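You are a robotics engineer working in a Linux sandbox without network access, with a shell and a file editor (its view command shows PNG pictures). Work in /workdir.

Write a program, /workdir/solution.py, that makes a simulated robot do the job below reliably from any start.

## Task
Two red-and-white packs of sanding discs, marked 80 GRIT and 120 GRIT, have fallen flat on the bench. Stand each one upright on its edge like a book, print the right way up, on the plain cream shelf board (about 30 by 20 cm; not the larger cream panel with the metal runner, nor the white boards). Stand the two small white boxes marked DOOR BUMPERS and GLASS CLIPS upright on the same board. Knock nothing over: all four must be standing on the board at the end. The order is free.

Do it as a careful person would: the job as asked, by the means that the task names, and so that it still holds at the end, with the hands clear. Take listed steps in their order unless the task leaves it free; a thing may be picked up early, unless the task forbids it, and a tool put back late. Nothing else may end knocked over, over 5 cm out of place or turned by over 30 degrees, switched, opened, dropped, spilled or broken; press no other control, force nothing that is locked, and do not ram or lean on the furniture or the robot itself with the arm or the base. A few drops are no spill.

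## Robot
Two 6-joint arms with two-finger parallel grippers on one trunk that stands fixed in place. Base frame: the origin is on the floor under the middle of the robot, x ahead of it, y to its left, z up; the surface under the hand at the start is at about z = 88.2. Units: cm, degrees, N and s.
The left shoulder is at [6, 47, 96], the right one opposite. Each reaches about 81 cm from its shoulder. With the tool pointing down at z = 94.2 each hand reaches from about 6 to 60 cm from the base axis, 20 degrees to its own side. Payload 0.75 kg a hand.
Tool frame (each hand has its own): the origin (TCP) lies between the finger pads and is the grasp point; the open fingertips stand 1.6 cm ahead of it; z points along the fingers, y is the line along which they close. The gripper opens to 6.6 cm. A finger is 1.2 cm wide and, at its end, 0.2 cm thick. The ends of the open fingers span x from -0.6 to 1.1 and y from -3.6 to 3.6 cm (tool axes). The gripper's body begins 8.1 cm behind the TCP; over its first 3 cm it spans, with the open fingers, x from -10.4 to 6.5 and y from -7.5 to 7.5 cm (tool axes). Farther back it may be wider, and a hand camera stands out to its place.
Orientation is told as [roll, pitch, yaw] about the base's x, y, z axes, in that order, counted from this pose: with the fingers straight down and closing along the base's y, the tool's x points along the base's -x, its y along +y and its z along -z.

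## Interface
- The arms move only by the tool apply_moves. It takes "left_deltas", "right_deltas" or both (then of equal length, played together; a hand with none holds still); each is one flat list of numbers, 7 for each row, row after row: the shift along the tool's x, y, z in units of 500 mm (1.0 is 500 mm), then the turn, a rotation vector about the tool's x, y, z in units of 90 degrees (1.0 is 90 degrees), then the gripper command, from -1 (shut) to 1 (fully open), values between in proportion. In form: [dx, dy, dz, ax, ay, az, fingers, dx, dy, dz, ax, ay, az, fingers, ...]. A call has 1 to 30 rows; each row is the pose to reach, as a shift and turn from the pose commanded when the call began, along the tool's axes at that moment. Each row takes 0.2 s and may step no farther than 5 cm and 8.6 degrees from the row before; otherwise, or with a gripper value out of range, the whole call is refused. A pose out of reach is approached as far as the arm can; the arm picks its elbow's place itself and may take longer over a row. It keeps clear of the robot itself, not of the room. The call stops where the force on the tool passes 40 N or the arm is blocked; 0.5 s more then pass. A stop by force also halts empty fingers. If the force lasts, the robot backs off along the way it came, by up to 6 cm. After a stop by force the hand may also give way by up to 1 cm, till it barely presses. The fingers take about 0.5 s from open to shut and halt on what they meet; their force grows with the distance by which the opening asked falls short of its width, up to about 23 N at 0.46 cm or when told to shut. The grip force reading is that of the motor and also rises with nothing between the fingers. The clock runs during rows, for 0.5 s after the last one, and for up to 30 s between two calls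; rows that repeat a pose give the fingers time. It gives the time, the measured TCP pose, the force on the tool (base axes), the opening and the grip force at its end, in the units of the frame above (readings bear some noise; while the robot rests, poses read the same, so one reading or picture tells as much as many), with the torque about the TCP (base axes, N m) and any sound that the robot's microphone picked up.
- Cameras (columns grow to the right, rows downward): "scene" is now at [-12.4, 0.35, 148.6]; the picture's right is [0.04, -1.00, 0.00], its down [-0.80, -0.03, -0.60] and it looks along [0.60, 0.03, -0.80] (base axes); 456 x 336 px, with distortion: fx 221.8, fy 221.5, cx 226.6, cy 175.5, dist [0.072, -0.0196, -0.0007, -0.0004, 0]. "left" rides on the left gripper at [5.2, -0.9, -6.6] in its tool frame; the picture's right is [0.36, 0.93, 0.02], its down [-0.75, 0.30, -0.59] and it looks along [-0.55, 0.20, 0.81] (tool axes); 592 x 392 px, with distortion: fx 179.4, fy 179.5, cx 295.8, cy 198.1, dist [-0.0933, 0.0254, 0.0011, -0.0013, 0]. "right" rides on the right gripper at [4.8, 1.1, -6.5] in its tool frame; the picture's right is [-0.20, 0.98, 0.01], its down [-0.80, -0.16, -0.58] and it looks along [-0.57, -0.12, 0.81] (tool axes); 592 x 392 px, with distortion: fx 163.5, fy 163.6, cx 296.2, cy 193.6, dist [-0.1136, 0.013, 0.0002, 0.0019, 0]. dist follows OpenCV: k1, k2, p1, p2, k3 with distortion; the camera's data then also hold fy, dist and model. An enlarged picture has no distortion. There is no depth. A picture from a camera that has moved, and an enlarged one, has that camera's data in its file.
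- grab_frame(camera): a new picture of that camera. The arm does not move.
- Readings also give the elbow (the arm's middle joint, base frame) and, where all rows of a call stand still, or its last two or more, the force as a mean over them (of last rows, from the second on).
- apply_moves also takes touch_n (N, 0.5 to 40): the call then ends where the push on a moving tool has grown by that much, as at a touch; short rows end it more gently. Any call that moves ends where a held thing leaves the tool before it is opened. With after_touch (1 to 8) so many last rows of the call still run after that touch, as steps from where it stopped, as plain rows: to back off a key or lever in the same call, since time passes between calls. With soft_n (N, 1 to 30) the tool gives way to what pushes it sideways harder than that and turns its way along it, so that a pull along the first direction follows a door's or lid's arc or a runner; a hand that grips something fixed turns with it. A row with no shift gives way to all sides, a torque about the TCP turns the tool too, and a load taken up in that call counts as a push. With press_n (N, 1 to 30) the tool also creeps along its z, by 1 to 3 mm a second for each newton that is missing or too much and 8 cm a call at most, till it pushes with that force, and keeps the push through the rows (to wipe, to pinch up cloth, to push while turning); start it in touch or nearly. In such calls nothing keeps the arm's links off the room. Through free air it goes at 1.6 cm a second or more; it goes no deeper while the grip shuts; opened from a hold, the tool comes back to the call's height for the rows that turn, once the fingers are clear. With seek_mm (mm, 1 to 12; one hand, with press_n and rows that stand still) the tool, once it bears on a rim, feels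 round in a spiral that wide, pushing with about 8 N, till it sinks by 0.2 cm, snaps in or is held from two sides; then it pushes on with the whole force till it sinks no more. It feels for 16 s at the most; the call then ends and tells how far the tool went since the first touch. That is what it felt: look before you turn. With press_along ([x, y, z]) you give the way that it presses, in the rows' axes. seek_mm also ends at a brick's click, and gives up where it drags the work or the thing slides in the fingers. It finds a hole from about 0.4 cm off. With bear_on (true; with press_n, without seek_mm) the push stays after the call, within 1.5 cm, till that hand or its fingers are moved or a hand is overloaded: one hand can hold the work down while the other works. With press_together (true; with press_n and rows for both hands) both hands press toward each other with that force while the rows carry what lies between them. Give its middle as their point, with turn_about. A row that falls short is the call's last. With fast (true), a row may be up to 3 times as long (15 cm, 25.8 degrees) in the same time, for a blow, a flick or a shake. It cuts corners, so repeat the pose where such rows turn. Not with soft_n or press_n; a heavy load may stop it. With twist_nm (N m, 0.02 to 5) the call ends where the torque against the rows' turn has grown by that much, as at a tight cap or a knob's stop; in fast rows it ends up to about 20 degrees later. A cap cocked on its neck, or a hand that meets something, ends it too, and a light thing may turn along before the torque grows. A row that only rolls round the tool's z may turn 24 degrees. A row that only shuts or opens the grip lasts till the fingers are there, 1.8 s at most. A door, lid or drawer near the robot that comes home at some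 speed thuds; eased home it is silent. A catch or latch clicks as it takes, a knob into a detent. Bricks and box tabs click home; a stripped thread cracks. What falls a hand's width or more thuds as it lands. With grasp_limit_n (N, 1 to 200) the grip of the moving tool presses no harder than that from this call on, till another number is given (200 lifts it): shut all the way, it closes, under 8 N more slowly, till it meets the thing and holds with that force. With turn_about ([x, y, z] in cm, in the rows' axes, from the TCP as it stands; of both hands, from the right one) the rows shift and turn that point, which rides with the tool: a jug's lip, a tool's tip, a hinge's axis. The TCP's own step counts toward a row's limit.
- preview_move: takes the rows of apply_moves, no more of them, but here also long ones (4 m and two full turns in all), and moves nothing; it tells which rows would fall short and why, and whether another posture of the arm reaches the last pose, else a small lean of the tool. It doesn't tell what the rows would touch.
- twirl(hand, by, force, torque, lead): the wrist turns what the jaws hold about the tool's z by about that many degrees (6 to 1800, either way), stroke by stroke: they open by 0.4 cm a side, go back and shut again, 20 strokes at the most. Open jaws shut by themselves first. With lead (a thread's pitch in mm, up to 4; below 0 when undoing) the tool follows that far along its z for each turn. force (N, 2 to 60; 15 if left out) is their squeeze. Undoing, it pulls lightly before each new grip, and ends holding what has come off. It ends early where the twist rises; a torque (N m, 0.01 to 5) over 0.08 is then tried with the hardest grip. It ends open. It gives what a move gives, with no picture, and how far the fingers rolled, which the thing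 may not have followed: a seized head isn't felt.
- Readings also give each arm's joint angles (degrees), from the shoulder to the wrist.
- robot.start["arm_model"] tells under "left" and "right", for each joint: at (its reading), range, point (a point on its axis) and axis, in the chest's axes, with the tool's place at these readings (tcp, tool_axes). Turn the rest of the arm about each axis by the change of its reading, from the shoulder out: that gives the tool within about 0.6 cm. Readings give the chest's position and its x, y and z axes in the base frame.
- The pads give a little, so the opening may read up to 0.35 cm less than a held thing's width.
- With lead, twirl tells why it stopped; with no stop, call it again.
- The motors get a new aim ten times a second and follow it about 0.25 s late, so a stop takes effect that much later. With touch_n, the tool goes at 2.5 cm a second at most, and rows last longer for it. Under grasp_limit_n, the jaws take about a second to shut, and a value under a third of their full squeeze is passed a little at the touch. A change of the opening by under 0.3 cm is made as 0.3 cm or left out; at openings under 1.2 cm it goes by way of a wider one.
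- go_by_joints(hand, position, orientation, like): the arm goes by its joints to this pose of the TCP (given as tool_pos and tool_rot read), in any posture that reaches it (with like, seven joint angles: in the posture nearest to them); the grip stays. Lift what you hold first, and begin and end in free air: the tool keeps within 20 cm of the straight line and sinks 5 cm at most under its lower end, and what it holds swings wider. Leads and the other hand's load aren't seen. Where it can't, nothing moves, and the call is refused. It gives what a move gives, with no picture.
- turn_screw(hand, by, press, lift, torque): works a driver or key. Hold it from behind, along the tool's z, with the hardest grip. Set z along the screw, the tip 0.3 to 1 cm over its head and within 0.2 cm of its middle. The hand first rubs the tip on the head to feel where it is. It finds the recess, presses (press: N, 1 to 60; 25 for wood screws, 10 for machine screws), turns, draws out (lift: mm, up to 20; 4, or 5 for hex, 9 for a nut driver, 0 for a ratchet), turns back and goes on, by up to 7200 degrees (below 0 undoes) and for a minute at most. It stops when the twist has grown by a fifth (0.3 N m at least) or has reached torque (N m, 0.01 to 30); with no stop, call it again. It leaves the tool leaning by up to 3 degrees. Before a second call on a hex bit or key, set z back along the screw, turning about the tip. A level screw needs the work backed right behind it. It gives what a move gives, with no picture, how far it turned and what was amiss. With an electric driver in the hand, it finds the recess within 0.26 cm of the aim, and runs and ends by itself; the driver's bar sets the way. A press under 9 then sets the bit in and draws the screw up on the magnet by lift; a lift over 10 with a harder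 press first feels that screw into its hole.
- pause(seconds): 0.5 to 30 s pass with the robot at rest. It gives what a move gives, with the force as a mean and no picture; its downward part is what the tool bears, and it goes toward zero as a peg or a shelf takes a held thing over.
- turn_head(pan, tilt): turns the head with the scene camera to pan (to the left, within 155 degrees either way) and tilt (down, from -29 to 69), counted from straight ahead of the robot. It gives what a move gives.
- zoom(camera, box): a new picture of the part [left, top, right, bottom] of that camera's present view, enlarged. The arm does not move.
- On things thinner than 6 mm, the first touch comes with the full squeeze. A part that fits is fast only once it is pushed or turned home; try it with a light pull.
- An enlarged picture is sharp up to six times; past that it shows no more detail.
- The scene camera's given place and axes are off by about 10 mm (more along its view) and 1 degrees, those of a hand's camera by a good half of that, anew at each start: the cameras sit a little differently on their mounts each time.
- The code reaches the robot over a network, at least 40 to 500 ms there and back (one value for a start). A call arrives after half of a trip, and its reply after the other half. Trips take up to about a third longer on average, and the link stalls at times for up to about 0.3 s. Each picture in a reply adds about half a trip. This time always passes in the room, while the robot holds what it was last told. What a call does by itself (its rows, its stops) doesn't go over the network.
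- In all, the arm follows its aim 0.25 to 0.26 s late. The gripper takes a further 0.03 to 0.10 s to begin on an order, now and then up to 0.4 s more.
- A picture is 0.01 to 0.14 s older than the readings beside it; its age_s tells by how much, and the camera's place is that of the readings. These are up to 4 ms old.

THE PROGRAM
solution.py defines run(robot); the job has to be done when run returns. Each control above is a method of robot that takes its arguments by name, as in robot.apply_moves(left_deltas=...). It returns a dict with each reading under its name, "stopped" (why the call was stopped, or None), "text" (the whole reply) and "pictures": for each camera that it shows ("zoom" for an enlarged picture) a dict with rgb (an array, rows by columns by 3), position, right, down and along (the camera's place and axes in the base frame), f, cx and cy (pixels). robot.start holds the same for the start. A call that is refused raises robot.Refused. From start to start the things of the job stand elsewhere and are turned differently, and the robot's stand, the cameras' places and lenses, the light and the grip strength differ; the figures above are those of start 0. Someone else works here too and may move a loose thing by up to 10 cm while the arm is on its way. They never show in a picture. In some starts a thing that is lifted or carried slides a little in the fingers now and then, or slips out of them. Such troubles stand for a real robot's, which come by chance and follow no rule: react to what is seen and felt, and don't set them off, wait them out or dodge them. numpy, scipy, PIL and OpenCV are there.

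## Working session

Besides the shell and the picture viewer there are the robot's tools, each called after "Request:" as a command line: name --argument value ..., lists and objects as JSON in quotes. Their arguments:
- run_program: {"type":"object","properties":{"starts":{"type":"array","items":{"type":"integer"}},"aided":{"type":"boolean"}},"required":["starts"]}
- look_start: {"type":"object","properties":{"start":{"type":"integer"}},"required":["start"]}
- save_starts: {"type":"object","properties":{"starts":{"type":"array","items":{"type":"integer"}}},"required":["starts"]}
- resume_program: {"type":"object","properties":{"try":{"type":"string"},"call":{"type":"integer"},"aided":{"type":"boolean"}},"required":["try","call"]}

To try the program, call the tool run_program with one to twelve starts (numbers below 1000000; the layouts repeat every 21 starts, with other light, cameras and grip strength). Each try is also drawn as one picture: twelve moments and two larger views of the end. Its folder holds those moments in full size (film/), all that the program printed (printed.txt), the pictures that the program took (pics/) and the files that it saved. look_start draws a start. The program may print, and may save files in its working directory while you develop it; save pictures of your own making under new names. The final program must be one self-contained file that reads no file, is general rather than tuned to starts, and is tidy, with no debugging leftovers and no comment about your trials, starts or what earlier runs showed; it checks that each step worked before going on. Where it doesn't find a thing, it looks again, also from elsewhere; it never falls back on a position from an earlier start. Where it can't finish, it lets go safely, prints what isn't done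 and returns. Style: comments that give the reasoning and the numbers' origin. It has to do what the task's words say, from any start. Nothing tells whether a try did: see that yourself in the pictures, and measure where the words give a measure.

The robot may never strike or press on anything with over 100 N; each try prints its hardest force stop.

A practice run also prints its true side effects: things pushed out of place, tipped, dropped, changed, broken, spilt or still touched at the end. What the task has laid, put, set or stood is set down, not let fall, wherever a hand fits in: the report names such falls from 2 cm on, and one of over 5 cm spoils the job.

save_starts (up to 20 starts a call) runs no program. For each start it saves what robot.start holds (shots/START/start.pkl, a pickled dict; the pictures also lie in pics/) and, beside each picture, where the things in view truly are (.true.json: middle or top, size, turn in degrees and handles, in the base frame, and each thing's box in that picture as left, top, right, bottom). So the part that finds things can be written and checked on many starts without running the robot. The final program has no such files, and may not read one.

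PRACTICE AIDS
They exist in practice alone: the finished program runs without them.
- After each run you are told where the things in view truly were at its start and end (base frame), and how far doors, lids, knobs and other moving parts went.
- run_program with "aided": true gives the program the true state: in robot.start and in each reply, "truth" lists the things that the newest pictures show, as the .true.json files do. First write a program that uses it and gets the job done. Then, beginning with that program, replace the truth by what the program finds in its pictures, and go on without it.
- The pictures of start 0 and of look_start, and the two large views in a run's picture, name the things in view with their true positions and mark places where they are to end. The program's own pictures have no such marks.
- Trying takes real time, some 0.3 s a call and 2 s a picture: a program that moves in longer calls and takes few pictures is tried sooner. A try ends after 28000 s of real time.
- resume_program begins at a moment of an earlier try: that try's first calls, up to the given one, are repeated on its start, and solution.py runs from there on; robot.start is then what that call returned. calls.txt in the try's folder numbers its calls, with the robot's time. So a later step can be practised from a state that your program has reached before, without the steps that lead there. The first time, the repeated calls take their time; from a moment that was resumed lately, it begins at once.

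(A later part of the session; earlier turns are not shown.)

```bash
cd /workdir && cat src/d_bench.py
```

```text
# ----------------------------------------------------------------------------------------------
# The bench, as the scene camera sees it.
# ----------------------------------------------------------------------------------------------

# The ways in which a carton can rest.
RESTS = UPRIGHT, FLAT, ON_SIDE, ON_HEAD = np.eye(3), turn(90 * X), turn(90 * Y), turn(180 * X)


def resting(spots, rest, size, level):
    """The pose of a block that rests on a level at (x, y, yaw); of one such spot or of many."""
    height = level + abs(rest[2]) @ np.transpose(size) / 2
    return frame(about(UP, spots[..., 2]) @ rest, spots[..., :3] * (1, 1, 0) + np.multiply.outer(height, UP))


class Bench:
    """The board, the bench's height and front edge, and the cartons."""

    def __init__(self, robot, arms):
        self.robot, self.arms = robot, arms
        self.correction, self.white, self.whole = np.eye(4), None, None
        self.board = self.level = self.shelf = self.edge = self.outward = self.top = None
        self.things = []        # the cartons whose places are known
        self.missing = [Thing(kind, kind.size, None) for kind in (PACK, PACK, BOX, BOX)]

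    def survey(self):
        """Looks at the board and each carton, and searches for whatever isn't where it was.

        Tells whether the board and the bench's edge are known.
        """
        board_seen = self.board is not None and self.follow(self.board)
        self.missing += [thing for thing in self.things if not self.follow(thing)]
        self.things = [thing for thing in self.things if thing not in self.missing]
        for pan, tilt in ((0, 48), (18, 48), (-18, 48), (0, 38), (0, 56)):
            if board_seen and self.top and not self.missing:
                break
            self.face(pan, tilt)
            overview = self.overview()
            board_seen = board_seen or self.find_board(overview)
            if board_seen and (self.top or self.find_edge(overview)):
                for thing in list(self.missing):
                    if self.find(thing, overview):
                        self.missing.remove(thing)
                        self.things.append(thing)
        return board_seen and self.top is not None

    def face(self, pan, tilt):
        self.robot.turn_head(pan=pan, tilt=tilt)
        self.whole = self.view_of(self.robot.grab_frame(camera='scene')['pictures']['scene'])

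    def view_of(self, picture):
        view = View(picture, camera_pose(picture) @ self.correction, self.white)
        self.white = view.white
        for arm in self.arms:
            for part in arm.parts():
                view.hide(part)
        return view

    def close_up(self, point, radius):
        """An enlarged picture that shows so many cm round a point."""
        rows, columns = self.whole.clear.shape
        depth = placed(inverse(self.whole.pose), point[None])[0, 2]
        half = min(self.whole.focal[1] * radius / depth, rows / 2 - 1) * np.array([columns / rows, 1])
        centre = np.clip(self.whole.pixels(point[None])[0], half, (columns, rows) - half - 1)
        box = [int(n) for n in (*centre - half, *centre + half)]
        return self.view_of(self.robot.zoom(camera='scene', box=box)['pictures']['zoom'])

    def overview(self):
        """All of the bench that the arms reach."""
        return self.close_up(self.whole.on_level([self.whole.centre], 88)[0], 45)

    def find_board(self, overview):
        """Finds the board. The first time, its known size gives the camera's tilt and the bench's height."""
        level = self.level or 88
        sigma = (5, 5, 10, 0.01, 0.01, 0.01) if self.level else (5, 5, 10, 1.5, 1, 1)

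        def rough_score(spots):
            poses = inverse(overview.pose) @ resting(spots, UPRIGHT, BOARD.size, level)
            return colour_score(overview, BOARD, BOARD.size, poses)

        def camera(x):
            return turned(view.pose, (x[4], x[5], 0), view.pose[:3, 3])

        def model(x):
            return inverse(camera(x)) @ resting(x, UPRIGHT, BOARD.size, x[3]), BOARD.size

        spots = grid(np.arange(25, 70, 2.5), np.arange(-35, 36, 2.5), np.arange(0, 180, 15))
        for _ in range(3):
            spot, _ = search(rough_score, spots, (1.5, 1.5, 8))
            view = self.close_up(np.r_[spot[:2], level], 19)
            for thing in self.things:
                view.hide(thing.corners)
            guess = np.r_[spot, level, 0, 0]
            x, support = best_of(fit_block(view, BOARD, model, guess, guess, sigma) for _ in range(4))
            # The larger panel fits only as a board that is much nearer than the bench can be.
            if support > 0.75 and abs(x[3] - level) < 6 and abs(x[4:]).max() < 3.5:
                self.correction = self.correction @ inverse(view.pose) @ camera(x)
                self.whole.pose = overview.pose = camera(x)
                self.level, self.shelf = x[3], x[3] + BOARD.size[2]
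                self.board = Thing(BOARD, BOARD.size, resting(x, UPRIGHT, BOARD.size, x[3]))
                return True
            spots = spots[np.linalg.norm(spots[:, :2] - spot[:2], axis=1) > 12]
        return False

    def find_edge(self, overview):
        """The front edge is the line where the lit top gives way to the shaded front."""
        along = np.arange(-50, 50, 1.0)
        lit = ramp(overview.light, -0.95, -0.35)        # the front's light is -0.9, the top's -0.4

        def step(lines):
            points = np.stack(np.broadcast_arrays(lines[:, :1] + lines[:, 1:] * along, along, self.level), -1)

            def at(image, cm):
                return sample(image, overview.pixels(points + cm * X))

            bare = at(overview.clear, -1) * (1 - at(overview.bright, 1))     # not a carton's or the board's edge
            return (bare * (at(lit, 0.35) - at(lit, -0.35) + at(lit, 1.5) - at(lit, -1.5)) / 2).mean(1)

        lines = grid(np.arange(10, self.board.corners[:, 0].min() + 4, 0.5), np.arange(-0.25, 0.25, 0.0125))
        (x, slope), contrast = search(step, lines, (0.3, 0.007))
        if contrast > 0.15:
            self.edge, self.outward = np.array([x, 0, self.level]), unit(np.array([-1, slope, 0]))
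            self.top = Thing(None, (100, 300, 20), frame(about(UP, heading(self.outward)),
                                                         self.edge - 50 * self.outward - 10 * UP))
        return self.top is not None

    def overhang(self, points):
        return (points - self.edge) @ self.outward

    def at_rest(self, spots, rest, sizes):
        """Poses of a carton at these spots: on the bench, on the board, or aslant on the board's rim."""
        poses, axes = resting(spots, rest, sizes, self.level), self.board.pose[:3, :2]
        aside = (poses[:, :3, 3] - self.board.middle) @ axes
        extent = (abs(axes.T @ poses[:, :3, :3]) * np.reshape(sizes, (-1, 1, 3))).sum(-1) / 2
        beyond = (abs(aside) - BOARD.size[:2] / 2) / extent     # 0: its middle on the rim; 1: clear of it
        rim = np.eye(2)[beyond.argmax(1)]
        beyond, extent = beyond.max(1), (extent * rim).sum(1)
        rise = BOARD.size[2] * (beyond < 1) / (1 + np.maximum(beyond, 0))
        slope = np.degrees(np.minimum(rise / extent, 0.35)) * (beyond > 0)
        tilt = turn(slope[:, None] * np.cross(UP, np.sign(aside) * rim @ axes.T))
        return frame(tilt @ poses[:, :3, :3], poses[:, :3, 3] + rise[:, None] * UP)

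    def rough_place(self, view, thing, rest):
        """The pose of a carton that best suits the ink in view, and its score."""
        kind, size = thing.kind, thing.size
        ink = np.argwhere(cv2.blur(view.ink[kind.ink] * view.clear, (2, 2)) > 0.5)[:, ::-1]
        ground = view.on_level(ink, self.level + size[2] / 2) if len(ink) else np.zeros((0, 3))
        ink = ink[(ground[:, 0] < 92) & (abs(ground[:, 1]) < 65) & (self.overhang(ground) < 16)]
        if len(ink) < 5:
            return None, -1.0

        # Each guess (x, y, yaw, scale) lays some inked spot of the carton on some inked pixel.
        # Pixels in a large patch are drawn less often, so that a small patch gets its turn too.
        cells = ink // 16 @ (1, 1000)
        _, cell, count = np.unique(cells, return_inverse=True, return_counts=True)
        pixels = RANDOM.choice(ink, 3000, p=count[cell] ** -0.5 / (count[cell] ** -0.5).sum())
        spots = np.c_[np.zeros((3000, 2)), RANDOM.uniform(0, 360, 3000), np.ones(3000)]
        inked = RANDOM.choice(kind.spot[kind.spot_ink], 3000) * size / 2
        inked = placed(resting(spots, rest, size, self.level + 0.9), inked[:, None])[:, 0]
        spots[:, :2] = (view.on_level(pixels, inked[:, 2]) - inked)[:, :2]

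        def score(spots):
            sizes = spots[:, 3:] * size
            poses = self.at_rest(spots, rest, sizes)
            overlap = sum(ramp(other.separation(thing.at(poses)), -0.5, -2.5) for other in self.things)
            return (colour_score(view, kind, sizes, inverse(view.pose) @ poses)
                    - 10 * (spots[:, 3] - 1) ** 2 - overlap)

        spot, best = search(score, spots, (1, 1, 8, 0.02 if thing.pose is None else 0))
        return self.at_rest(spot[None], rest, size)[0], best

    def exact_place(self, view, thing, rest):
        """The carton as it rests so in this view, and the fit's support. A new one is also measured."""
        def model(x):
            size = thing.size * (1 + x[6] + x[7:])
            pose = shifted(varied(rough, x, axes), abs(rest[2]) @ (size - thing.size) / 2 * UP)
            return inverse(view.pose) @ pose, size

        rough, score = self.rough_place(view.without_ink_of(self.things), thing, rest)
        if score < 0.6:
            return None, 0.0
        view, axes = view.looking_past(self.things, thing.at(rough)), frame(UPRIGHT, rough[:3, 3])
        # Sizes vary by some percent, mostly all together; a pack's thickness varies by itself.
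        loose = np.array([0.06, 0.01, 0.05 if thing.kind is PACK else 0.01, 0.01])
        sigma = np.r_[self.freedom(thing.at(rough)) * (3, 3, 1, 1, 1, 2.5), loose * (1 if thing.pose is None else 0.01)]
        x, support = fit_block(view, thing.kind, model, np.zeros(10), np.zeros(10), sigma)
        pose, size = model(x)
        looks_right = colour_score(view, thing.kind, size, pose[None])[0] > 1.05
        return Thing(thing.kind, size, view.pose @ pose), support * looks_right

    def find(self, thing, overview):
        """Searches the whole bench for a carton; tells whether it was found."""
        overview = overview.without_ink_of(self.things)
        for _ in range(4):
            rough, score = best_of((self.rough_place(overview, thing, rest) for rest in RESTS), 2)
            if score < 0.6:
                break
            view = self.close_up(rough[:3, 3], 14)
            found, support = best_of((self.exact_place(view, thing, rest) for rest in RESTS), 1)
            if support > 0.72:
                thing.pose, thing.size = found.pose, found.size
                return True
            overview.hide(thing.at(rough).corners)
        return False

    def freedom(self, thing):
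        """How far a thing at rest may be from where it is believed to be; more if it is on the board's rim."""
        inside = (BOARD.size / 2 - abs(placed(inverse(self.board.pose), thing.middle[None])))[0, :2].min()
        aslant = inside < 1 and self.board.separation(thing) < 0.3
        return np.array([1, 1, 0.4, 4, 4, 4] if aslant else [1, 1, 0.02, 0.1, 0.1, 4])

    def look_at(self, thing, sigma=None, axes=None):
        """The pose of a thing that is near where it is believed to be; None if it isn't seen there."""
        if sigma is None:
            sigma, axes = self.freedom(thing), frame(UPRIGHT, thing.middle)
        view = self.close_up(thing.middle, 19 if thing is self.board else 13)
        pose, support = fit_near(view.looking_past(self.things, thing), thing, sigma, axes)
        return pose if support > 0.65 else None

    def follow(self, thing):
        """Brings a thing's pose up to date; tells whether it is still about there."""
        pose = self.look_at(thing)
        if pose is not None:
            thing.pose = pose
        return pose is not None

    def board_has_moved(self):
        before = self.board.corners
        if not self.follow(self.board):
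            self.find_board(self.overview())
        return self.board.distance(before).max() > 0.8

    def margin(self, thing):
        """How far inside the board's rim a thing is."""
        corners = placed(inverse(self.board.pose), thing.corners)
        return (self.board.size / 2 - abs(corners))[..., :2].min((-1, -2))

    def stands_on_board(self, thing):
        return thing.pose[2, 2] > 0.99 and abs(thing.bottom - self.shelf) < 0.9 and self.margin(thing) > 0

    def obstacles(self, thing):
        return [self.top, self.board] + [other for other in self.things if other is not thing]
```

```bash
cd /workdir && cat src/e_plan.py
```

```text
# ----------------------------------------------------------------------------------------------
# Planning. Only a carton's thickness fits between the fingers, so it is always held by its front
# and back. One that lies flat has to stick out over the bench's edge for that. Grasps, places
# and ways are chosen by costs, where 1 is a slight drawback and 10 a real risk.
# ----------------------------------------------------------------------------------------------

CARRY = 2.8                         # over the board; under 5 cm over the bench, should the thing slip out
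OVER_FLAT, OVER_ALL = 4.0, 18.0     # over a lying pack and over a standing one, if there is no way round
HOVER = np.array([-2, 0, 4.5])      # from just before a thing to where the hand's camera sees it well


def room(points, obstacles):
    """The least distance of each set of points from the obstacles."""
    return np.min([obstacle.distance(points).min(-1) for obstacle in obstacles], axis=0)


def strain(arm, *poses):
    """The cost of working near the end of the arm's reach."""
    spare = np.min([leeway(arm.joints_for(pose)) for pose in poses], axis=0)
    return np.where(spare > 2, 6 * ramp(spare, 16, 2) ** 2, np.inf)


def tool_at(rotation, tip):
    return frame(rotation, tip - rotation @ TIP)


def backed(pose, cm):
    """The tool drawn back along its fingers."""
    return shifted(pose, -np.asarray(cm)[..., None] * pose[..., :3, 2])


def way_out(hold, size):
    """How far the tool has to draw back from a hold to have its fingertips 1 cm off the carton."""
    tip, way = placed(hold, TIP[None])[..., 0, :], hold[..., :3, 2]
    return ((size / 2 + 1 + tip * np.sign(way)) / np.maximum(abs(way), 1e-6))[..., ::2].min(-1)


@lru_cache(None)
def holds_of(arm, size):
    """Poses of the tool on a carton, in the carton's frame; their costs, and their directions."""
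    depths = size[2] / 2 - np.array([1.6, 2.4, 3.2, 4, 5])
    x, z, slant, roll = grid(np.linspace(-1, 1, 9) * (size[0] / 2 - 1.6), np.r_[depths, -depths],
                             np.arange(-175, 176, 7), (0, 180)).T
    holds = tool_at(about(Y, 180 - slant) @ about(UP, roll), np.c_[x, 0 * x, z])
    clear = room(placed(holds, np.vstack(arm.hand_parts(0)[2:])), [Thing(None, size, np.eye(4))]) > 1
    # A deep hold has some length to spare if the carton slides; one over its middle doesn't twist.
    depth = np.minimum(size[0] / 2 - abs(x) + 0.8, size[2] / 2 - abs(z))
    costs = (5 - depth) ** 2 / 4 + (x / 2.5) ** 2 + (slant / 45) ** 2 + 3 * (z < 0)
    return holds[clear], costs[clear], (slant + 2 * roll)[clear]


class Grasp:
    """The open fingers go round a thing at `entry`. Once held, it is at `start`, the tool at start @ hold."""

    def __init__(self, arm, hold, entry, start, cost):
        self.arm, self.hold, self.entry, self.start, self.cost = arm, hold, entry, start, cost


def tipped(bench, thing, angle):
    """A flat carton's pose with its free end raised, and the tool's shift from there to the entry.

    The hand is too thick to come level over the robot's deck. So it comes in at this angle, and
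    its lower finger raises the carton to the same angle before the fingers shut.
    """
    ends = np.vstack([side * (thing.pose[:3, :3] * thing.size / 2).T[::2] for side in (1, -1)])
    end = ends[(unit(ends) @ bench.outward).argmax()]
    under = thing.middle - thing.size[1] / 2 * UP
    tip = turned(np.eye(4), angle * unit(np.cross(end, UP)), under - end)
    slack = (FULL_OPENING - thing.size[1]) / 2      # two thirds of the lower finger's go to the upper
    return tip @ thing.pose, under + end - placed(tip, (under + end)[None])[0] + 0.67 * slack * tip[:3, 2]


def grasps_of(bench, thing, obstacles):
    """The best grasp from each direction in which an arm can take the thing, best first."""
    best = {}
    for arm, angle in product(bench.arms, (4, 12, 19, 26) if thing.lies_flat else (0,)):
        holds, costs, directions = holds_of(arm, tuple(thing.size))
        start, sink = tipped(bench, thing, angle) if angle else (thing.pose, np.zeros(3))
        entry = shifted(start @ holds, sink)
        before = backed(entry, way_out(holds, thing.size))
        lifted = shifted(start @ holds, (bench.shelf + CARRY - thing.bottom) * UP)
        costs = costs + (angle / 22) ** 2 + strain(arm, entry, before, shifted(before, HOVER), lifted)
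        left = np.flatnonzero(np.isfinite(costs))
        fingers = placed(entry[left], arm.hand[:2 * len(FINGER)])
        left = left[(room(fingers, [bench.top]) > 0.6) & (room(fingers, [thing]) > 0.3)]
        poses = np.array([entry[left], before[left]])
        body = arm.room_to_body(arm.joints_for(poses)).min(0)
        hand = room(placed(poses, arm.hand), obstacles[1:]).min(0)
        under = room(placed(poses[0], arm.hand[2 * len(FINGER):]), [bench.top])
        costs[left] += 5 * ramp(np.minimum(hand, under), 3, 0.7) ** 2 + 3 * ramp(body, 1.3, 0.3) ** 2
        for i in left[(np.minimum(hand, under) > 0.7) & (body > 0.3)]:
            key = arm.side, directions[i]
            if key not in best or costs[i] < best[key].cost:
                best[key] = Grasp(arm, holds[i], entry[i], start, costs[i])
    return sorted(best.values(), key=lambda grasp: grasp.cost)[:30]


class Choices:
    """The places on the board where a thing could stand, with the cost of each by each grasp."""

    def __init__(self, bench, thing, grasps, rest):
        spots = grid(np.arange(-12, 12.1, 1.2), np.arange(-7.2, 7.3, 1.2), np.arange(0, 360, 15))
        places = bench.board.pose @ resting(spots, rest, thing.size, BOARD.size[2] / 2)
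        margin = bench.margin(thing.at(places))
        places, spots, margin = places[margin > 1.2], spots[margin > 1.2], margin[margin > 1.2]
        # Well inside the rim, square to it, and on the side from which the thing comes.
        own = (4 * ramp(margin, 3.2, 1) ** 2 + 0.4 * (spots[:, 2] % 90 > 0)
               + 0.06 * np.linalg.norm(places[:, :3, 3] - thing.middle, axis=1))
        self.thing, self.grasps, self.places, self.costs = thing, grasps, places, []
        for grasp in grasps:
            tool = places @ grasp.hold
            swing = abs(grasp.arm.joints_for(tool) - grasp.arm.joints_for(grasp.entry)).max(1)
            self.costs.append(own + grasp.cost + swing / 150
                              + strain(grasp.arm, tool, shifted(tool, CARRY * UP),
                                       backed(tool, way_out(grasp.hold, thing.size))))
        self.costs = np.reshape(self.costs, (len(grasps), len(places)))
        self.least = self.costs.min(0, initial=30)

    def crowding(self, other, earlier):
        """The cost of each place for being near another thing, and for one's barring the other's way.

        `other` is that thing now and at its place; `earlier` tells whether it gets there first.
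        """
        mine = self.thing, self.thing.at(self.places)
        (_, barring), (start, goal) = (other, mine) if earlier else (mine, other)
        way, aside = (goal.middle - start.middle)[..., :2], (barring.middle - start.middle)[..., :2]
        share = np.clip((way * aside).sum(-1) / ((way * way).sum(-1) + 1e-6), 0, 1)
        barred = ramp(np.linalg.norm(aside - share[..., None] * way, axis=-1), 8, 3)
        space = other[1].separation(mine[1])
        return 12 * ramp(space, 5, 0) ** 2 + 100 * ramp(space, 1.3, -5) + 3 * barred


def arrange(choices, standing):
    """The cost of each place for the first thing, with room left for those that follow.

    From many beginnings, each thing in turn takes the place that is best for it.
    """
    fixed = [sum(choice.crowding((other, other), True) for other in standing) for choice in choices]
    own = [choice.least + costs for choice, costs in zip(choices, fixed)]

    @lru_cache(None)
    def crowding(i, j, place):
        return choices[i].crowding((choices[j].thing, choices[j].thing.at(choices[j].places[place])), j < i)

    def attempt():
        picks = [RANDOM.choice(np.flatnonzero(costs < costs.min() + 5)) for costs in own]
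        for _ in range(3):
            total = 0
            for i in RANDOM.permutation(len(picks)):
                shared = sum((crowding(i, j, pick) for j, pick in enumerate(picks) if j != i), 0 * own[i])
                picks[i] = (own[i] + shared).argmin()
                total += own[i][picks[i]] + shared[picks[i]] / 2
        return total, picks

    _, picks = min(attempt() for _ in range(40))
    return fixed[0] + sum(crowding(0, j, pick) for j, pick in enumerate(picks) if j)


def find_way(bench, arm, thing, hold, goal, obstacles):
    """Poses of a thing from where it is to the goal, all as low as the goal; None if there are none.

    The way is straight, or leads by one or two stops at which the thing is as level as at the goal.
    """
    floor = thing.at(goal).bottom
    start = shifted(thing.pose, (floor - thing.bottom) * UP)
    way_there, slid, tilted = (goal - start)[:3, 3], thing.at(goal).lies_flat, start[2, :3] @ goal[2, :3] < 0.9
    # Stops lie well over the bench, and short of the tools and fittings at its back.
    nearest, furthest = max(-7, bench.overhang(goal[:3, 3])), max(start[0, 3], goal[0, 3]) + 3
    # What is nearer than 2 cm at either end may stay that near.
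    needs = [min(2.0, other.separation(thing.at(np.array([start, goal]))).min() - 0.3) for other in obstacles]

    def stop(share):
        point = start[:3, 3] + share * way_there + RANDOM.normal(size=3) * RANDOM.uniform(2, 10)
        point -= max(bench.overhang(point) - nearest, 0) * bench.outward
        yaw = RANDOM.normal() * RANDOM.choice((0, 30, 120)) * (not slid)    # what is slid can't be turned
        return frame(about(UP, yaw) @ goal[:3, :3], (min(point[0], furthest), point[1], goal[2, 3]))

    def length(stops):
        poses = np.array([start, *stops, goal])
        cm, degrees = gap(poses[:-1], poses[1:])
        return cm.sum() + degrees.sum() / 8 + (cm[0] if tilted else 0)      # upright soon

    routes = [[stop(share) for share in np.sort(RANDOM.random(1 + k % 2))] for k in range(400)]
    for stops in sorted(routes + [[]], key=length)[:250]:
        poses = sweep(start, *stops, goal)
        poses = shifted(poses, np.outer(floor - thing.at(poses).bottom, UP))
        if (all(other.separation(thing.at(poses)).min() > need for other, need in zip(obstacles, needs))
                and arm.can_follow(poses @ hold, 2)
                and room(placed(poses @ hold, arm.hand), obstacles).min() > 0.7):
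            return poses
    return None


def plan_placing(bench, thing, grasps, later):
    """The cheapest grasp, place and way between them that keep clear of everything.

    `later` holds the things that follow, each with its grasps. A thing that can't be brought
    upright in one go is stood on its side, to be taken again.
    """
    obstacles = bench.obstacles(thing)
    standing = [other for other in obstacles[2:] if bench.stands_on_board(other)]
    later = [Choices(bench, other, its_grasps, UPRIGHT) for other, its_grasps in later]
    for rest, height in ((UPRIGHT, CARRY), (UPRIGHT, OVER_FLAT), (UPRIGHT, OVER_ALL),
                         (ON_SIDE, CARRY), (ON_SIDE.T, CARRY)):
        choice = Choices(bench, thing, grasps, rest)
        space = np.min([other.separation(thing.at(choice.places)) for other in obstacles[2:]], axis=0, initial=9)
        costs = np.where(space > 1, choice.costs + arrange([choice, *later], standing), np.inf)
        for _ in range(min(40, np.isfinite(costs).sum())):
            g, p = np.unravel_index(costs.argmin(), costs.shape)
            grasp, place = grasps[g], choice.places[p]
            leaving = backed(place @ grasp.hold, np.linspace(0, way_out(grasp.hold, thing.size), 4))
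            if room(placed(leaving, grasp.arm.hand), obstacles).min() > 1.2:
                way = find_way(bench, grasp.arm, thing.at(grasp.start), grasp.hold,
                               shifted(place, height * UP), obstacles)
                if way is not None:
                    return grasp, place, np.concatenate([way, sweep(way[-1], shifted(place, CARRY * UP))[2:]])
            # What is much like this choice would likely fail in the same way.
            alike = gap(place, choice.places)[0] < 3
            costs += 0.7 * alike
            costs[g] += 0.3 + 2 * alike
            costs[g, p] = np.inf
    raise Trouble('there is no way to bring it onto the board')


class Shove:
    """A way for an arm's fingertips that moves a thing to where it is easier to take, by these grasps."""

    def __init__(self, arm, way, grasps, cost):
        self.arm, self.way, self.grasps, self.cost = arm, way, grasps, cost


def sliding_way(bench, thing, goal):
    """An arm, and the way of its open fingertips as they bear on a flat carton and draw it to the goal."""
    # They bear behind its middle, so that it can't see-saw over the bench's edge.
    spot = thing.middle + thing.size[1] / 2 * UP - 0.13 * thing.size[0] * bench.outward
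    yaw, slant = grid(np.arange(0, 360, 15), np.arange(-45, 46, 15)).T
    tools = tool_at(about(UP, heading(bench.outward) + yaw) @ about(Y, 180 - slant), spot)
    holds = inverse(thing.pose) @ tools
    costs = np.array([strain(arm, tools, shifted(tools, UP + HOVER), goal @ holds) + (slant / 20) ** 2
                      + abs(np.sin(np.radians(yaw))) + abs(arm.joints_for(tools)[:, 5]) / 200
                      + 20 * ramp(room(placed(tools, arm.hand), bench.obstacles(thing)), 2, 0.7)
                      for arm in bench.arms])
    for k in np.argsort(costs, axis=None)[:min(6, np.isfinite(costs).sum())]:
        arm, i = bench.arms[k // len(holds)], k % len(holds)
        way = find_way(bench, arm, thing, holds[i], goal, bench.obstacles(thing))
        if way is not None:
            return arm, shifted(tools[i], (way[:, :3, 3] - thing.middle) * (1, 1, 0))
    return None


def plan_sliding(bench, thing):
    """The best shove that draws a flat carton part way over the bench's edge; None if there is none."""
    obstacles, along = bench.obstacles(thing), np.cross(UP, bench.outward)
    face, top = np.sign(thing.pose[2, 1]) * UP, unit(thing.pose[:3, 2] * (1, 1, 0))
    foothold = 0.2 * thing.size[0]      # how far its middle stays inside the edge
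    nearest = thing.middle - (bench.overhang(thing.middle) + foothold) * bench.outward
    nearest = frame(np.column_stack([np.cross(face, top), face, top]),
                    np.r_[nearest[:2], bench.level + thing.size[1] / 2])
    best = None
    for shift in sorted(np.arange(-45, 46, 3), key=abs):
        there, effort = thing.at(shifted(nearest, shift * along)), 0.8 + 0.12 * abs(shift)
        if best and best.cost < effort + 1.2:
            break
        if abs(there.middle[1]) < 45 and min(other.separation(there) for other in obstacles[1:]) > 1:
            grasps = grasps_of(bench, there, obstacles)
            if grasps and (best is None or effort + grasps[0].cost < best.cost):
                sliding = sliding_way(bench, thing, there.pose)
                if sliding:
                    best = Shove(*sliding, grasps, effort + grasps[0].cost)
    return best


def plan_turning(bench, thing):
    """The best shove that turns a standing carton; None if there is none.

    Far out, the hand has to slant along the arm, and so can't take a carton that faces it squarely.
    Pushed low down near one end, the carton turns about its other end and doesn't tip.
    """
    obstacles, shoves = bench.obstacles(thing), []
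    away = thing.pose[:3, 1] * np.sign(thing.pose[0, 1])
    for end, angle in product((-1, 1), (20, 35)):
        aside = end * np.cross(away, UP)
        half = abs(aside @ thing.pose[:3, :3]) @ thing.size / 2
        spot = thing.middle + (half - 1.3) * aside - thing.size[1] / 2 * away
        spot[2] = thing.bottom + 3.5
        swing = turned(np.eye(4), end * angle * UP, thing.middle - 0.8 * half * aside)
        there, push = thing.at(swing @ thing.pose), placed(swing, spot[None])[0] - spot
        grasps = grasps_of(bench, there, obstacles)
        if any(other.separation(there) < 1.5 for other in obstacles[2:]):
            continue
        for arm, yaw, slant in product(bench.arms, (-20, 0, 20), (30, 45)):
            tool = tool_at(about(UP, heading(push) + yaw) @ about(Y, 180 - slant), spot)
            way = sweep(shifted(tool, -1.8 * unit(push)), shifted(tool, push))
            cost = (2 + angle / 35 + (grasps[0].cost if grasps else 15) + abs(yaw) / 100
                    + strain(arm, way[0], way[-1], shifted(way[0], HOVER)))
            if np.isfinite(cost) and room(placed(way, arm.hand), obstacles).min() > 1:
                shoves.append(Shove(arm, way, grasps, cost))
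    return min(shoves, key=lambda shove: shove.cost, default=None)
```

```bash
cd /workdir && cat src/f_job.py; cat mk.sh; cat dev/ed.py
```

```text
# ----------------------------------------------------------------------------------------------
# The job. Each round looks at the whole bench, takes one step with one carton, and parks the arm,
# so whatever has been moved or has slipped is simply found where it now is.
# ----------------------------------------------------------------------------------------------

# How far a pose may be off, as three shifts along the tool's axes and three turns about them.
ARM_UNKNOWN = (1.5, 1.5, 1.5, 4, 4, 4)
ARM_SIGHTED = (0.3, 0.3, 0.3, 1, 1, 1)
IN_HAND = (1.3, 0.3, 1.3, 1.5, 15, 1.5)     # it can slide and swing between the pads
BEARING = 3     # N on a carton that is slid; the joints' friction adds about 5 N to it


def sight(bench, arm, thing, sigma):
    """Checks that a thing is still in its place, and corrects the arm by where its camera sees it."""
    seen, support = fit_near(arm.look().looking_past(bench.things, thing), thing, sigma, arm.pose)
    now = bench.look_at(thing)
    if now is None:     # gone, or only hidden behind the arm
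        moved = support < 0.7 or gap(seen, thing.pose)[0] > 1 + 2 * sigma[0]
    else:
        moved = gap(now, thing.pose)[0] > 0.6 or gap(now, thing.pose)[1] > 4
    if moved:
        raise Trouble('it has been moved')
    if support > 0.7:
        arm.learn(thing.pose @ inverse(seen) @ arm.pose)
    return support > 0.7


def come_before(bench, arm, thing, pose):
    """Brings the tool to a pose that is just clear of a thing, guided by the hand's camera."""
    arm.swing_to(shifted(pose, HOVER))
    if not sight(bench, arm, thing, ARM_UNKNOWN):
        raise Trouble("the hand's camera doesn't see it")
    arm.move_to(pose, 1.5)
    sight(bench, arm, thing, ARM_SIGHTED)
    arm.settle(pose)


def slide(bench, thing, shove):
    arm = shove.arm
    come_before(bench, arm, thing, shifted(shove.way[0], UP))
    arm.step_to(shifted(shove.way[0], 0.2 * UP))
    arm.play(np.array([arm.aim] * 8), press_n=BEARING)
    arm.move(shove.way, 0.6, press_n=BEARING)
    thing.pose = shifted(thing.pose, (shove.way[-1] - shove.way[0])[:3, 3])
    arm.move_to(shifted(arm.pose, 3 * UP), 1.0)


def push_round(bench, thing, shove):
    arm = shove.arm
    come_before(bench, arm, thing, shove.way[0])
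    arm.grip(0)
    arm.move(shove.way, 0.4)
    arm.move(shove.way[::-1], 1.0)


def take(bench, thing, grasp):
    """Goes round a thing step by step, watching that the hand keeps up, and shuts the fingers on it."""
    arm, before = grasp.arm, backed(grasp.entry, way_out(grasp.hold, thing.size))
    come_before(bench, arm, thing, before)
    try:
        for pose in sweep(before, grasp.entry)[1:]:
            arm.step_to(pose)
            if gap(arm.pose, pose)[0] > 0.9:
                raise Trouble('the hand is held back')
        if thing.lies_flat:
            arm.move(sweep(grasp.entry, grasp.start @ grasp.hold), 1.0)
        arm.grip(0)
        if abs(arm.opening - thing.size[1]) > 0.8:
            raise Trouble('it is not between the fingers')
    except Trouble:
        arm.grip(FULL_OPENING)
        arm.move_to(before, 1.0)
        raise


def held_pose(bench, arm, thing):
    """Where a held thing truly is, by the scene camera or else by the hand's."""
    pose = bench.look_at(thing, IN_HAND, arm.pose)
    seen, support = fit_near(arm.look(), thing, IN_HAND, arm.pose)
    if pose is None:
        pose = seen if support > 0.7 else thing.pose
    return pose


def carry(bench, thing, grasp, place, way, later):
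    """Brings a held thing over its place, and returns the tool's pose that would stand it there.

    It is looked at before it crosses the board's rim, and at the end. If it has slid in the
    fingers, or the board has been moved, the rest of the way is planned anew.
    """
    arm, hold = grasp.arm, grasp.hold
    for _ in range(10):
        at_rim = bench.board.separation(thing.at(shifted(way, -CARRY * UP))) < 2.5
        stop = at_rim.argmax() or len(way) - 1
        with suppress(Trouble):     # the look that follows tells what has happened
            arm.move_to(way[0] @ hold, 1.2)
            arm.move(way[:stop + 1] @ hold, 2.0)
        thing.pose = arm.pose @ inverse(hold)
        if not arm.is_holding:
            raise Trouble('it has slipped out of the fingers')
        thing.pose = held_pose(bench, arm, thing)
        hold, way = inverse(thing.pose) @ arm.pose, way[stop:]
        cm, degrees = gap(thing.pose, way[0])
        if bench.board_has_moved() or cm > 1.2 or degrees > 7:
            _, place, way = plan_placing(bench, thing, [Grasp(arm, hold, arm.pose, thing.pose, 0)], later)
        elif len(way) == 1:
            thing.pose = place
            return place @ hold
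    raise Trouble("it doesn't stay put in the fingers")


def set_down(arm, height):
    """Lowers a held thing from about that height till it is borne: the hand then sinks no more."""
    arm.move_to(shifted(arm.pose, -max(height - 0.9, 0.1) * UP), 0.8)
    heights = [np.inf, arm.pose[2, 3]]
    for _ in range(14):
        arm.step_to(shifted(arm.pose, -0.45 * UP))
        heights.append(arm.pose[2, 3])
        if heights[-3] - heights[-1] < 0.33:
            break
    arm.follow([aim_for(arm.joints, 0)], 1.0)       # stop pressing


def let_go(arm):
    """Opens the fingers and draws them back by more than the deepest hold, as far as the arm can."""
    arm.grip(FULL_OPENING)
    ways = (sweep(arm.pose, backed(arm.pose, cm)) for cm in (8, 6, 4, 2))
    way = next((way for way in ways if arm.can_follow(way)), None)
    if way is not None:
        arm.move(way, 1.2)


def stand_on_board(bench, thing, grasps, later):
    grasp, place, way = plan_placing(bench, thing, grasps, later)
    take(bench, thing, grasp)
    arm = grasp.arm
    try:
        arm.settle(shifted(carry(bench, thing, grasp, place, way, later), CARRY * UP))
    finally:
        if arm.is_holding:
            with suppress(Trouble):
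                set_down(arm, CARRY)
            let_go(arm)


def advance(bench, todo, shoves):
    """One step toward standing the first of these things on the board. `shoves` counts theirs so far."""
    plans = []
    for thing in todo:
        grasps = grasps_of(bench, thing, bench.obstacles(thing))
        cost = grasps[0].cost - 1.5 * shoves[thing] if grasps else np.inf
        shove = (plan_sliding if thing.lies_flat else plan_turning)(bench, thing) if cost > 2.5 else None
        if shove and shove.cost < cost:
            if thing is todo[0]:
                shoves[thing] += 1
                (slide if thing.lies_flat else push_round)(bench, thing, shove)
                return
            grasps = shove.grasps
        plans.append((thing, grasps))
    stand_on_board(bench, *plans[0], plans[1:])


def get_clear(arm):
    """Parks an empty hand, open. A move that is stopped on the way is tried again."""
    for _ in range(3):
        with suppress(Trouble):
            if not arm.is_parked:
                arm.park()
            if arm.asked < FULL_OPENING:
                arm.grip(FULL_OPENING)
            return


def run(robot):
    arms = [Arm(robot, side) for side in ('left', 'right')]
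    bench, rounds, shoves = Bench(robot, arms), Counter(), Counter()
    while True:
        for arm in arms:
            get_clear(arm)
        if not bench.survey():
            print("Not done: the shelf board or the bench's edge can't be found.")
            return
        # The boxes go first, and the farthest first: the tall packs would be in their way.
        # A thing that gives trouble makes way for the others, and is given up in the end.
        left = [thing for thing in bench.things if not bench.stands_on_board(thing)]
        todo = sorted((thing for thing in left if rounds[thing] < 12), key=lambda thing: (
            rounds[thing] // 4, thing.kind is PACK, -shoves[thing], -thing.middle[0]))
        if not todo:
            break
        rounds[todo[0]] += 1
        try:
            advance(bench, todo, shoves)
        except Trouble as trouble:
            print(f'Trouble with a {todo[0].kind.name}: {trouble}. Looking again.')
    for thing in bench.missing:
        print(f"Not done: a {thing.kind.name} can't be found.")
    for thing in left:
        print(f'Not done: a {thing.kind.name} is not standing on the board.')
    if not left and not bench.missing:
        print('Done: both packs and both boxes stand upright on the board.')
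#!/bin/sh
cd /workdir; cat src/[a-z]_*.py dev/spy.py dev/trace.py "$@" > solution.py; python3 -m py_compile solution.py
def sub(f,a,b):
    s=open(f).read(); assert s.count(a)==1,(f,a,s.count(a)); open(f,'w').write(s.replace(a,b))
def between(f,a,z,b):
    s=open(f).read(); i=s.index(a); j=s.index(z,i) if z else len(s); open(f,'w').write(s[:i]+b+s[j:])
A,V,C,D,E,F=['/workdir/src/'+n+'.py' for n in 'a_geometry b_vision c_arm d_bench e_plan f_job'.split()]
```

```bash
cd /workdir && cat dev/spy.py dev/trace.py; cat t11.py; cat lg.sh; cat dev/brief.py; cat dev/rp.py; ls runs
```

```text
import pickle, sys, traceback
np.set_printoptions(precision=2,suppress=True,linewidth=200)
LOG=open('log.txt','w')
def log(*a): print(*a,file=LOG,flush=True)
class Spy:
    def __init__(s,robot):
        s.robot=robot; s.start=robot.start; s.Refused=robot.Refused; s.calls=[]; s.truth=robot.start.get('truth',[])
    def __getattr__(s,name):
        def f(**k):
            r=getattr(s.robot,name)(**k); fr=sys._getframe(1); arm=fr.f_locals.get('self'); rows=fr.f_locals.get('rows')
            s.calls.append(dict(name=name,args=k,reply=r,side=getattr(arm,'side',None),rows=np.array(rows) if name=='apply_moves' else None,before=getattr(arm,'joints',None),aim=getattr(arm,'aim',None),
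              state={a:np.copy(getattr(arm,a)) for a in ('bias','offset','mount','white','correction') if hasattr(arm,a)},
              stack=[x.name for x in traceback.extract_stack()[6:-1]]))
            if r.get('truth'): s.truth=r['truth']
            odd=[k for k in r if k not in s.start and not any(w in k for w in ('allow a turn','mean force','taken','times;','stops so far'))]
            if r['stopped'] or odd: log('  #',len(s.calls),name,r['stopped'],[(k,r[k]) for k in odd if not (r['stopped'] and k in r['stopped'])])
            return r
        return f
    def true(s,kind,p):
        T=[t for t in s.truth if ('disc' if kind is PACK else 'kit') in t['name']]
        if not T: return None
        t=min(T,key=lambda t:np.linalg.norm(p-t['centre'])); return t['centre'],t['yaw'],t['tilt']
    def save(s): pickle.dump((s.start,s.calls,FITS),open('calls.pkl','wb'))
import time as _t
def _f(v):
    if isinstance(v,Thing): return f"<{v.kind.name[:5] if v.kind else ''} {_f(v.pose)}>"
    if isinstance(v,np.ndarray) and v.shape==(4,4): return f"{v[:3,3]} yaw {heading(v[:3,0]):.1f} up {v[2,:3]}"
    if isinstance(v,np.ndarray) and v.size>8: return f"arr{v.shape}"
    if isinstance(v,Grasp):
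        d=v.hold[:3,2]; return f"<{v.arm.side} slant {np.degrees(np.arctan2(d[0],-d[2])):.0f} tip {placed(v.hold,TIP[None])[0,::2]} pitch {np.degrees(np.arcsin(np.clip(v.start[2,2],-1,1))):.0f} cost {v.cost:.1f}>"
    if isinstance(v,Shove): return f'<{v.arm.side} {(v.way[-1]-v.way[0])[:3,3]} cost {v.cost:.1f}>'
    if isinstance(v,Arm): return v.side
    if isinstance(v,(list,tuple)): return '('+', '.join(_f(x) for x in v[:4])+')'
    if isinstance(v,(float,np.floating)): return f'{v:.2f}'
    if isinstance(v,(Bench,View,Choices)): return ''
    if isinstance(v,Kind): return v.name[:5]
    return str(v)
_S=[None]
def _F(a): return _S[0].calls[-1]['reply'].get(a.side+'_force')
def _wrap(owner,name,pre=False,post=None):
    if not (name in owner if isinstance(owner,dict) else hasattr(owner,name)): return
    f=owner[name] if isinstance(owner,dict) else getattr(owner,name)
    def g(*a,**k):
        if pre: log(f'[{len(_S[0].calls)}] >',name,*[_f(x) for x in a])
        try: r=f(*a,**k)
        except Trouble as e:
            if not getattr(e,'told',0): e.told=1; log(f'[{len(_S[0].calls)}] TROUBLE in',name,e)
            raise
        if post: log(f'[{len(_S[0].calls)}]  ',name,post(r,*a))
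        return r
    if isinstance(owner,dict): owner[name]=g
    else: setattr(owner,name,g)
def _d(p,q): return f"{(p-q)[:3,3]} {turn_vector(p[:3,:3]@q[:3,:3].T).round(1)}"
for _n in ('slide','take','push_round','set_down'): _wrap(globals(),_n,True)
for _n in ('sight','come_before','advance'): _wrap(globals(),_n)
for _n in ('plan_placing',): _wrap(globals(),_n,post=lambda r,*a:_f(r))
_wrap(globals(),'fit_near',post=lambda r,v,t,s,p:f"{'hand' if v.clear.shape[1]>500 else 'scene'} {t.kind.name[:5]} {sys._getframe(2).f_code.co_name}/{sys._getframe(3).f_code.co_name} support {r[1]:.2f} {_d(r[0],t.pose)}"+_keep(v,t,s,p,r))
FITS=[]
def _keep(v,t,s,p,r): FITS.append((len(_S[0].calls),v.clear.shape[1]>500,t.kind.name,t.size,t.pose,s,p,r)); return ''
_wrap(globals(),'fit_mount',post=lambda r,*a:f"{r[1]:.2f}")
for _n in ('find','find_board','find_edge'): _wrap(Bench,_n,post=lambda r,b,t,*a:_f(r)+(_f(t)+str(t.size) if r and isinstance(t,Thing) else ''))
_wrap(Arm,'move',post=lambda r,a,P,*x:f"{_d(a.pose,P[-1])} F {_F(a)} w {a.opening} q {a.joints.round()}")
_wrap(Arm,'step_to',post=lambda r,a,P,*x:f"{_d(a.pose,P)} F {_F(a)} w {a.opening} z {a.pose[2,3]:.2f}")
_wrap(Arm,'grip',post=lambda r,a,*x:f"F {_F(a)} w {a.opening}")
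_wrap(Arm,'play')
work=run
def run(robot):
    _S[0]=robot=Spy(robot); t=_t.time()
    try: work(robot)
    finally: robot.save(); log('real',_t.time()-t,'cpu',_t.process_time())
import pickle,sys,time,glob,json
from tt import truth
exec(''.join(open(f).read() for f in sorted(glob.glob('src/[a-f]_*.py'))))
np.set_printoptions(precision=1,suppress=True,linewidth=200)
def mk(s):
    st=pickle.load(open(f'shots/{s}/start.pkl','rb'))
    global fit_mount
    fit_mount=lambda v,m,o:(m,1)
    arms=[Arm(type('R',(),{'start':st}),x) for x in('left','right')]
    B=Bench.__new__(Bench); B.arms=arms; B.things=[]; T=truth(s); B.clutter=[]
    for t in T:
        if t['name']=='adjustable shelf':
            B.board=Thing(BOARD,BOARD.size,frame(about(UP,t['yaw']),t['centre'])); B.level=t['centre'][2]-.9; B.shelf=B.level+1.8
        elif 'kit box' in t['name']: B.things.append(Thing(BOX,t['size'],frame(about(UP,t['yaw']),t['centre'])))
        elif 'disc pack' in t['name']:
            z=sorted(t['size']); B.things.append(Thing(PACK,[z[1],z[0],z[2]],frame(about(UP,t['yaw'])@turn([90,0,0]),t['centre'])))
        elif 'centre' in t: B.clutter.append(t)
    P=[t.middle+t.pose[:3,2]*(t.size[2]/2-2.2) for t in B.things if t.kind is PACK]
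    if len(P)<2 or len(B.things)<4 or not hasattr(B,'board'): return None
    o=unit(np.cross(UP,P[0]-P[1])); B.outward=o*-np.sign(o[0]); B.edge=np.r_[P[0][:2],B.level]
    B.top=Thing(None,(100,300,20),frame(about(UP,heading(B.outward)),B.edge-50*B.outward-10*UP))
    return B
def desc(g): 
    d=g.hold[:3,2]; return f"{g.arm.side[0]} slant {np.degrees(np.arctan2(d[0],-d[2])):.0f} tip {placed(g.hold,TIP[None])[0,::2]} pitch {np.degrees(np.arcsin(g.start[2,2])):.0f} cost {g.cost:.1f}"
if __name__=='__main__':
  ims=[]; VERB=len(sys.argv)<6
  for s in map(int,sys.argv[2:]):
    B=mk(s)
    if B is None: print(s,'incomplete'); continue
    print('==',s,B.board.middle); im=np.full((300,400,3),255,np.uint8)
    px=lambda p:np.int32(np.c_[200-4*p[:,1],345-4*p[:,0]])
    def poly(t,c): cv2.polylines(im,[cv2.convexHull(px(t.corners))],True,c,1,cv2.LINE_AA)
    poly(B.board,(0,0,0)); poly(B.top,(0,0,0)); cv2.putText(im,str(s),(3,15),0,.5,(0,0,0))
    for t in B.things: poly(t,(190,190,190))
    todo=sorted(B.things,key=lambda t:(t.kind is PACK,-t.middle[0])); done=[]
    shoves=Counter()
    def slide(B,t,s): print('   slide',(s.way[-1]-s.way[0])[:3,3],round(s.cost,1)); t.pose=shifted(t.pose,(s.way[-1]-s.way[0])[:3,3])
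    def push_round(B,t,s):
        print('   push',(s.way[-1]-s.way[0])[:3,3],round(s.cost,1),[(c['name'],(np.array(c['centre'])-t.middle)[:2],c['size']) for c in B.clutter if np.linalg.norm(c['centre']-t.middle)<15]); poly(t,(255,150,0)); t.pose=s.grasps[0].start
    def stand_on_board(B,t,G,later):
        t1=time.time(); todo.pop(0); g,place,way=plan_placing(B,t,G,later)
        if g.cost>3.5 or way[:,2,3].max()>105 or place[2,2]<.9 or VERB: print('  ',t.kind.name[:5],t.middle[:2],len(G),desc(g),'spare',leeway(g.arm.joints_for(way@g.hold)).min().round(),'n',len(way),way[:,2,3].max().round(),'gap',np.array([o.separation(t.at(place)) for o in done]),'margin',B.margin(t.at(place)).round(1),'t',np.diff([t0,t1,time.time()]))
        c=(0,0,200) if t.kind is PACK else (0,150,0); poly(t,c); t.pose=place; poly(t,c); cv2.polylines(im,[px(way[:,:3,3])],False,c); done.append(t)
    while todo:
        t0=time.time()
        try: advance(B,todo,shoves)
        except Trouble as e: print('  FAIL',e)
    ims.append(im)
  from mont import mont; mont(sys.argv[1],ims,4)
#!/bin/sh
# lg.sh 012_9 from to [pattern]
awk -v a=$2 -v b=$3 '{ if (match($0,/^\[[0-9]+\]/)) k=substr($0,2,RLENGTH-2)+0; if (k>=a && k<=b) print }' /workdir/runs/$(echo $1 | sed s/_/_start/)/log.txt | grep -E "${4:-.}" | tr -s ' ' | cut -c1-150 | head -40
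import sys,re,glob
for d in sys.argv[1:]:
    L=open(d+'/log.txt').read().split('\n'); out=[]
    for l in L:
        k=l.split(']')[0][1:]
        if '> slide' in l: out.append(f'slide@{k}')
        elif '> push_round' in l: out.append(f'push@{k}')
        elif '> take' in l: m=re.search(r'<(\w+) .*<(\w)\w+ slant (\S+) .* cost (\S+)>',l); out.append(f'| {m[1]}:{m[2]},{m[3]},c{m[4]}@{k}')
        elif 'TROUBLE in play stopped' in l: pass
        elif 'TROUBLE' in l: out.append('!'+l.split('TROUBLE in ')[1][:70]+f'@{k}')
        elif l.startswith('  #'): out.append(re.sub(r'apply_moves |stopped in |the force on the tool passed its limit at | .the readings are.*measured one','',l.strip())[:130])
        elif 'plan_placing' in l and 'cost 0.0>' in l and out and (out[-1].startswith(('held','!'))): out.append('replan')
        elif 'scene' in l and 'held_pose' in l:
            n=[float(x) for x in re.findall(r'-?\d+\.\d*',l.split('support')[1])]
            if n[0]<.8 or max(map(abs,n[1:4]))>.9 or max(map(abs,n[4:]))>5: out.append(f'held{n}@{k}')
        elif 'fit_near' in l and 'held_pose' not in l and float(l.split('support ')[1][:4])<.75: out.append('low:'+' '.join(l.split()[2:7]).replace('support ','')+f'@{k}')
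        elif re.search(r'find\w* False',l): out.append(l.split()[1]+f' False@{k}')
        elif l.startswith('real'): out.append('real %.0f cpu %.0f'%(float(l.split()[1]),float(l.split()[3])))
    print('==',d[5:],' '.join(out)); print('   ',open(d+'/printed.txt').read().strip().split('\n')[-1][:150])
# rebuilds the state at a call of a recorded run
import pickle,sys,glob,time
sys.path.insert(0,'/workdir')
from mont import mont
exec(''.join(open(f).read() for f in sorted(glob.glob('/workdir/src/[a-z]_*.py'))))
exec(open('/workdir/dev/draw.py').read())
np.set_printoptions(precision=2,suppress=True,linewidth=200)
class Rec:
    def __init__(s,run):
        s.start,s.calls=pickle.load(open(f'/workdir/runs/{run}/calls.pkl','rb'))[:2]
    def at(s,k):
        arms=[]
        for side in('left','right'):
            a=Arm.__new__(Arm); a.side=side; a.shoulder=np.add(s.start['chest position'],s.start['arm_model'][side]['point'][1])
            for c in s.calls[:k]:
                if c['side']==side: a.__dict__.update(c['state'])
                if side+'_tool_pos' in c['reply']: a.read(c['reply'])
            a.hand=np.vstack(a.hand_parts(FULL_OPENING)); arms.append(a)
        B=Bench.__new__(Bench); B.arms=arms
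        for c in s.calls[:k]:
            if 'correction' in c['state']: B.__dict__.update(c['state'])
        if B.white.ndim==0: B.white=None
        return B,arms
    def view(s,k):
        B,arms=s.at(k); (n,p),=s.calls[k-1]['reply']['pictures'].items()
        return (B if n in('scene','zoom') else arms[n=='right']).view_of(p),bgr(p)
002_start1
004_start0
004_start1
005_start0
006_start0
007_start0
007_start2
007_start4
007_start7
008_start0
008_start1
008_start2
008_start3
008_start4
008_start5
008_start6
008_start7
008_start8
008_start9
009_start0
009_start5
009_start7
010_start0
010_start1
011_start0
011_start1
011_start4
012_start1
012_start11
012_start2
012_start5
012_start8
012_start9
```

```bash
cd /workdir && cat t17.py; nproc; free -g
```

```text
exec(open('dev/rp.py').read())
K={k.name:k for k in(PACK,BOX,BOARD)}; ims=[]
for run in sys.argv[1:]:
    R=Rec(run); F=pickle.load(open(f'runs/{run}/calls.pkl','rb'))[2]; last=0
    for n,hand,kind,size,pose,sig,axes,_ in F:
        if sig[4]>10 and hand and n<230 and n>last+15:
            last=n; v,im=R.view(n); t=Thing(K[kind],size,pose); p,s=fit_near(v,t,IN_HAND,axes); o=[]
            for x in ([0,0,-2,0,0,0],[1.5,0,1.5,0,10,0],[0,0,2,0,-35,0]):
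                q,s2=fit_near(v,t.at(varied(pose,np.array(x,float),axes)),IN_HAND,axes); o.append('%.2f/%.1f/%.0f'%(s2,*gap(p,q)))
            print(run[-2:],n,kind[:4],'%.2f/%.1f/%.0f'%(s,*gap(p,pose)),*o)
            draw(im,v,t.kind,inverse(v.pose)@p,size); cv2.putText(im,f'{run} {n} {s:.2f}',(3,20),0,.7,(0,255,255),2); ims.append(im)
mont('v/p.png',ims,4,.62)
2
               total        used        free      shared  buff/cache   available
Mem:               3           0           3           0           0           3
Swap:              0           0           0
```

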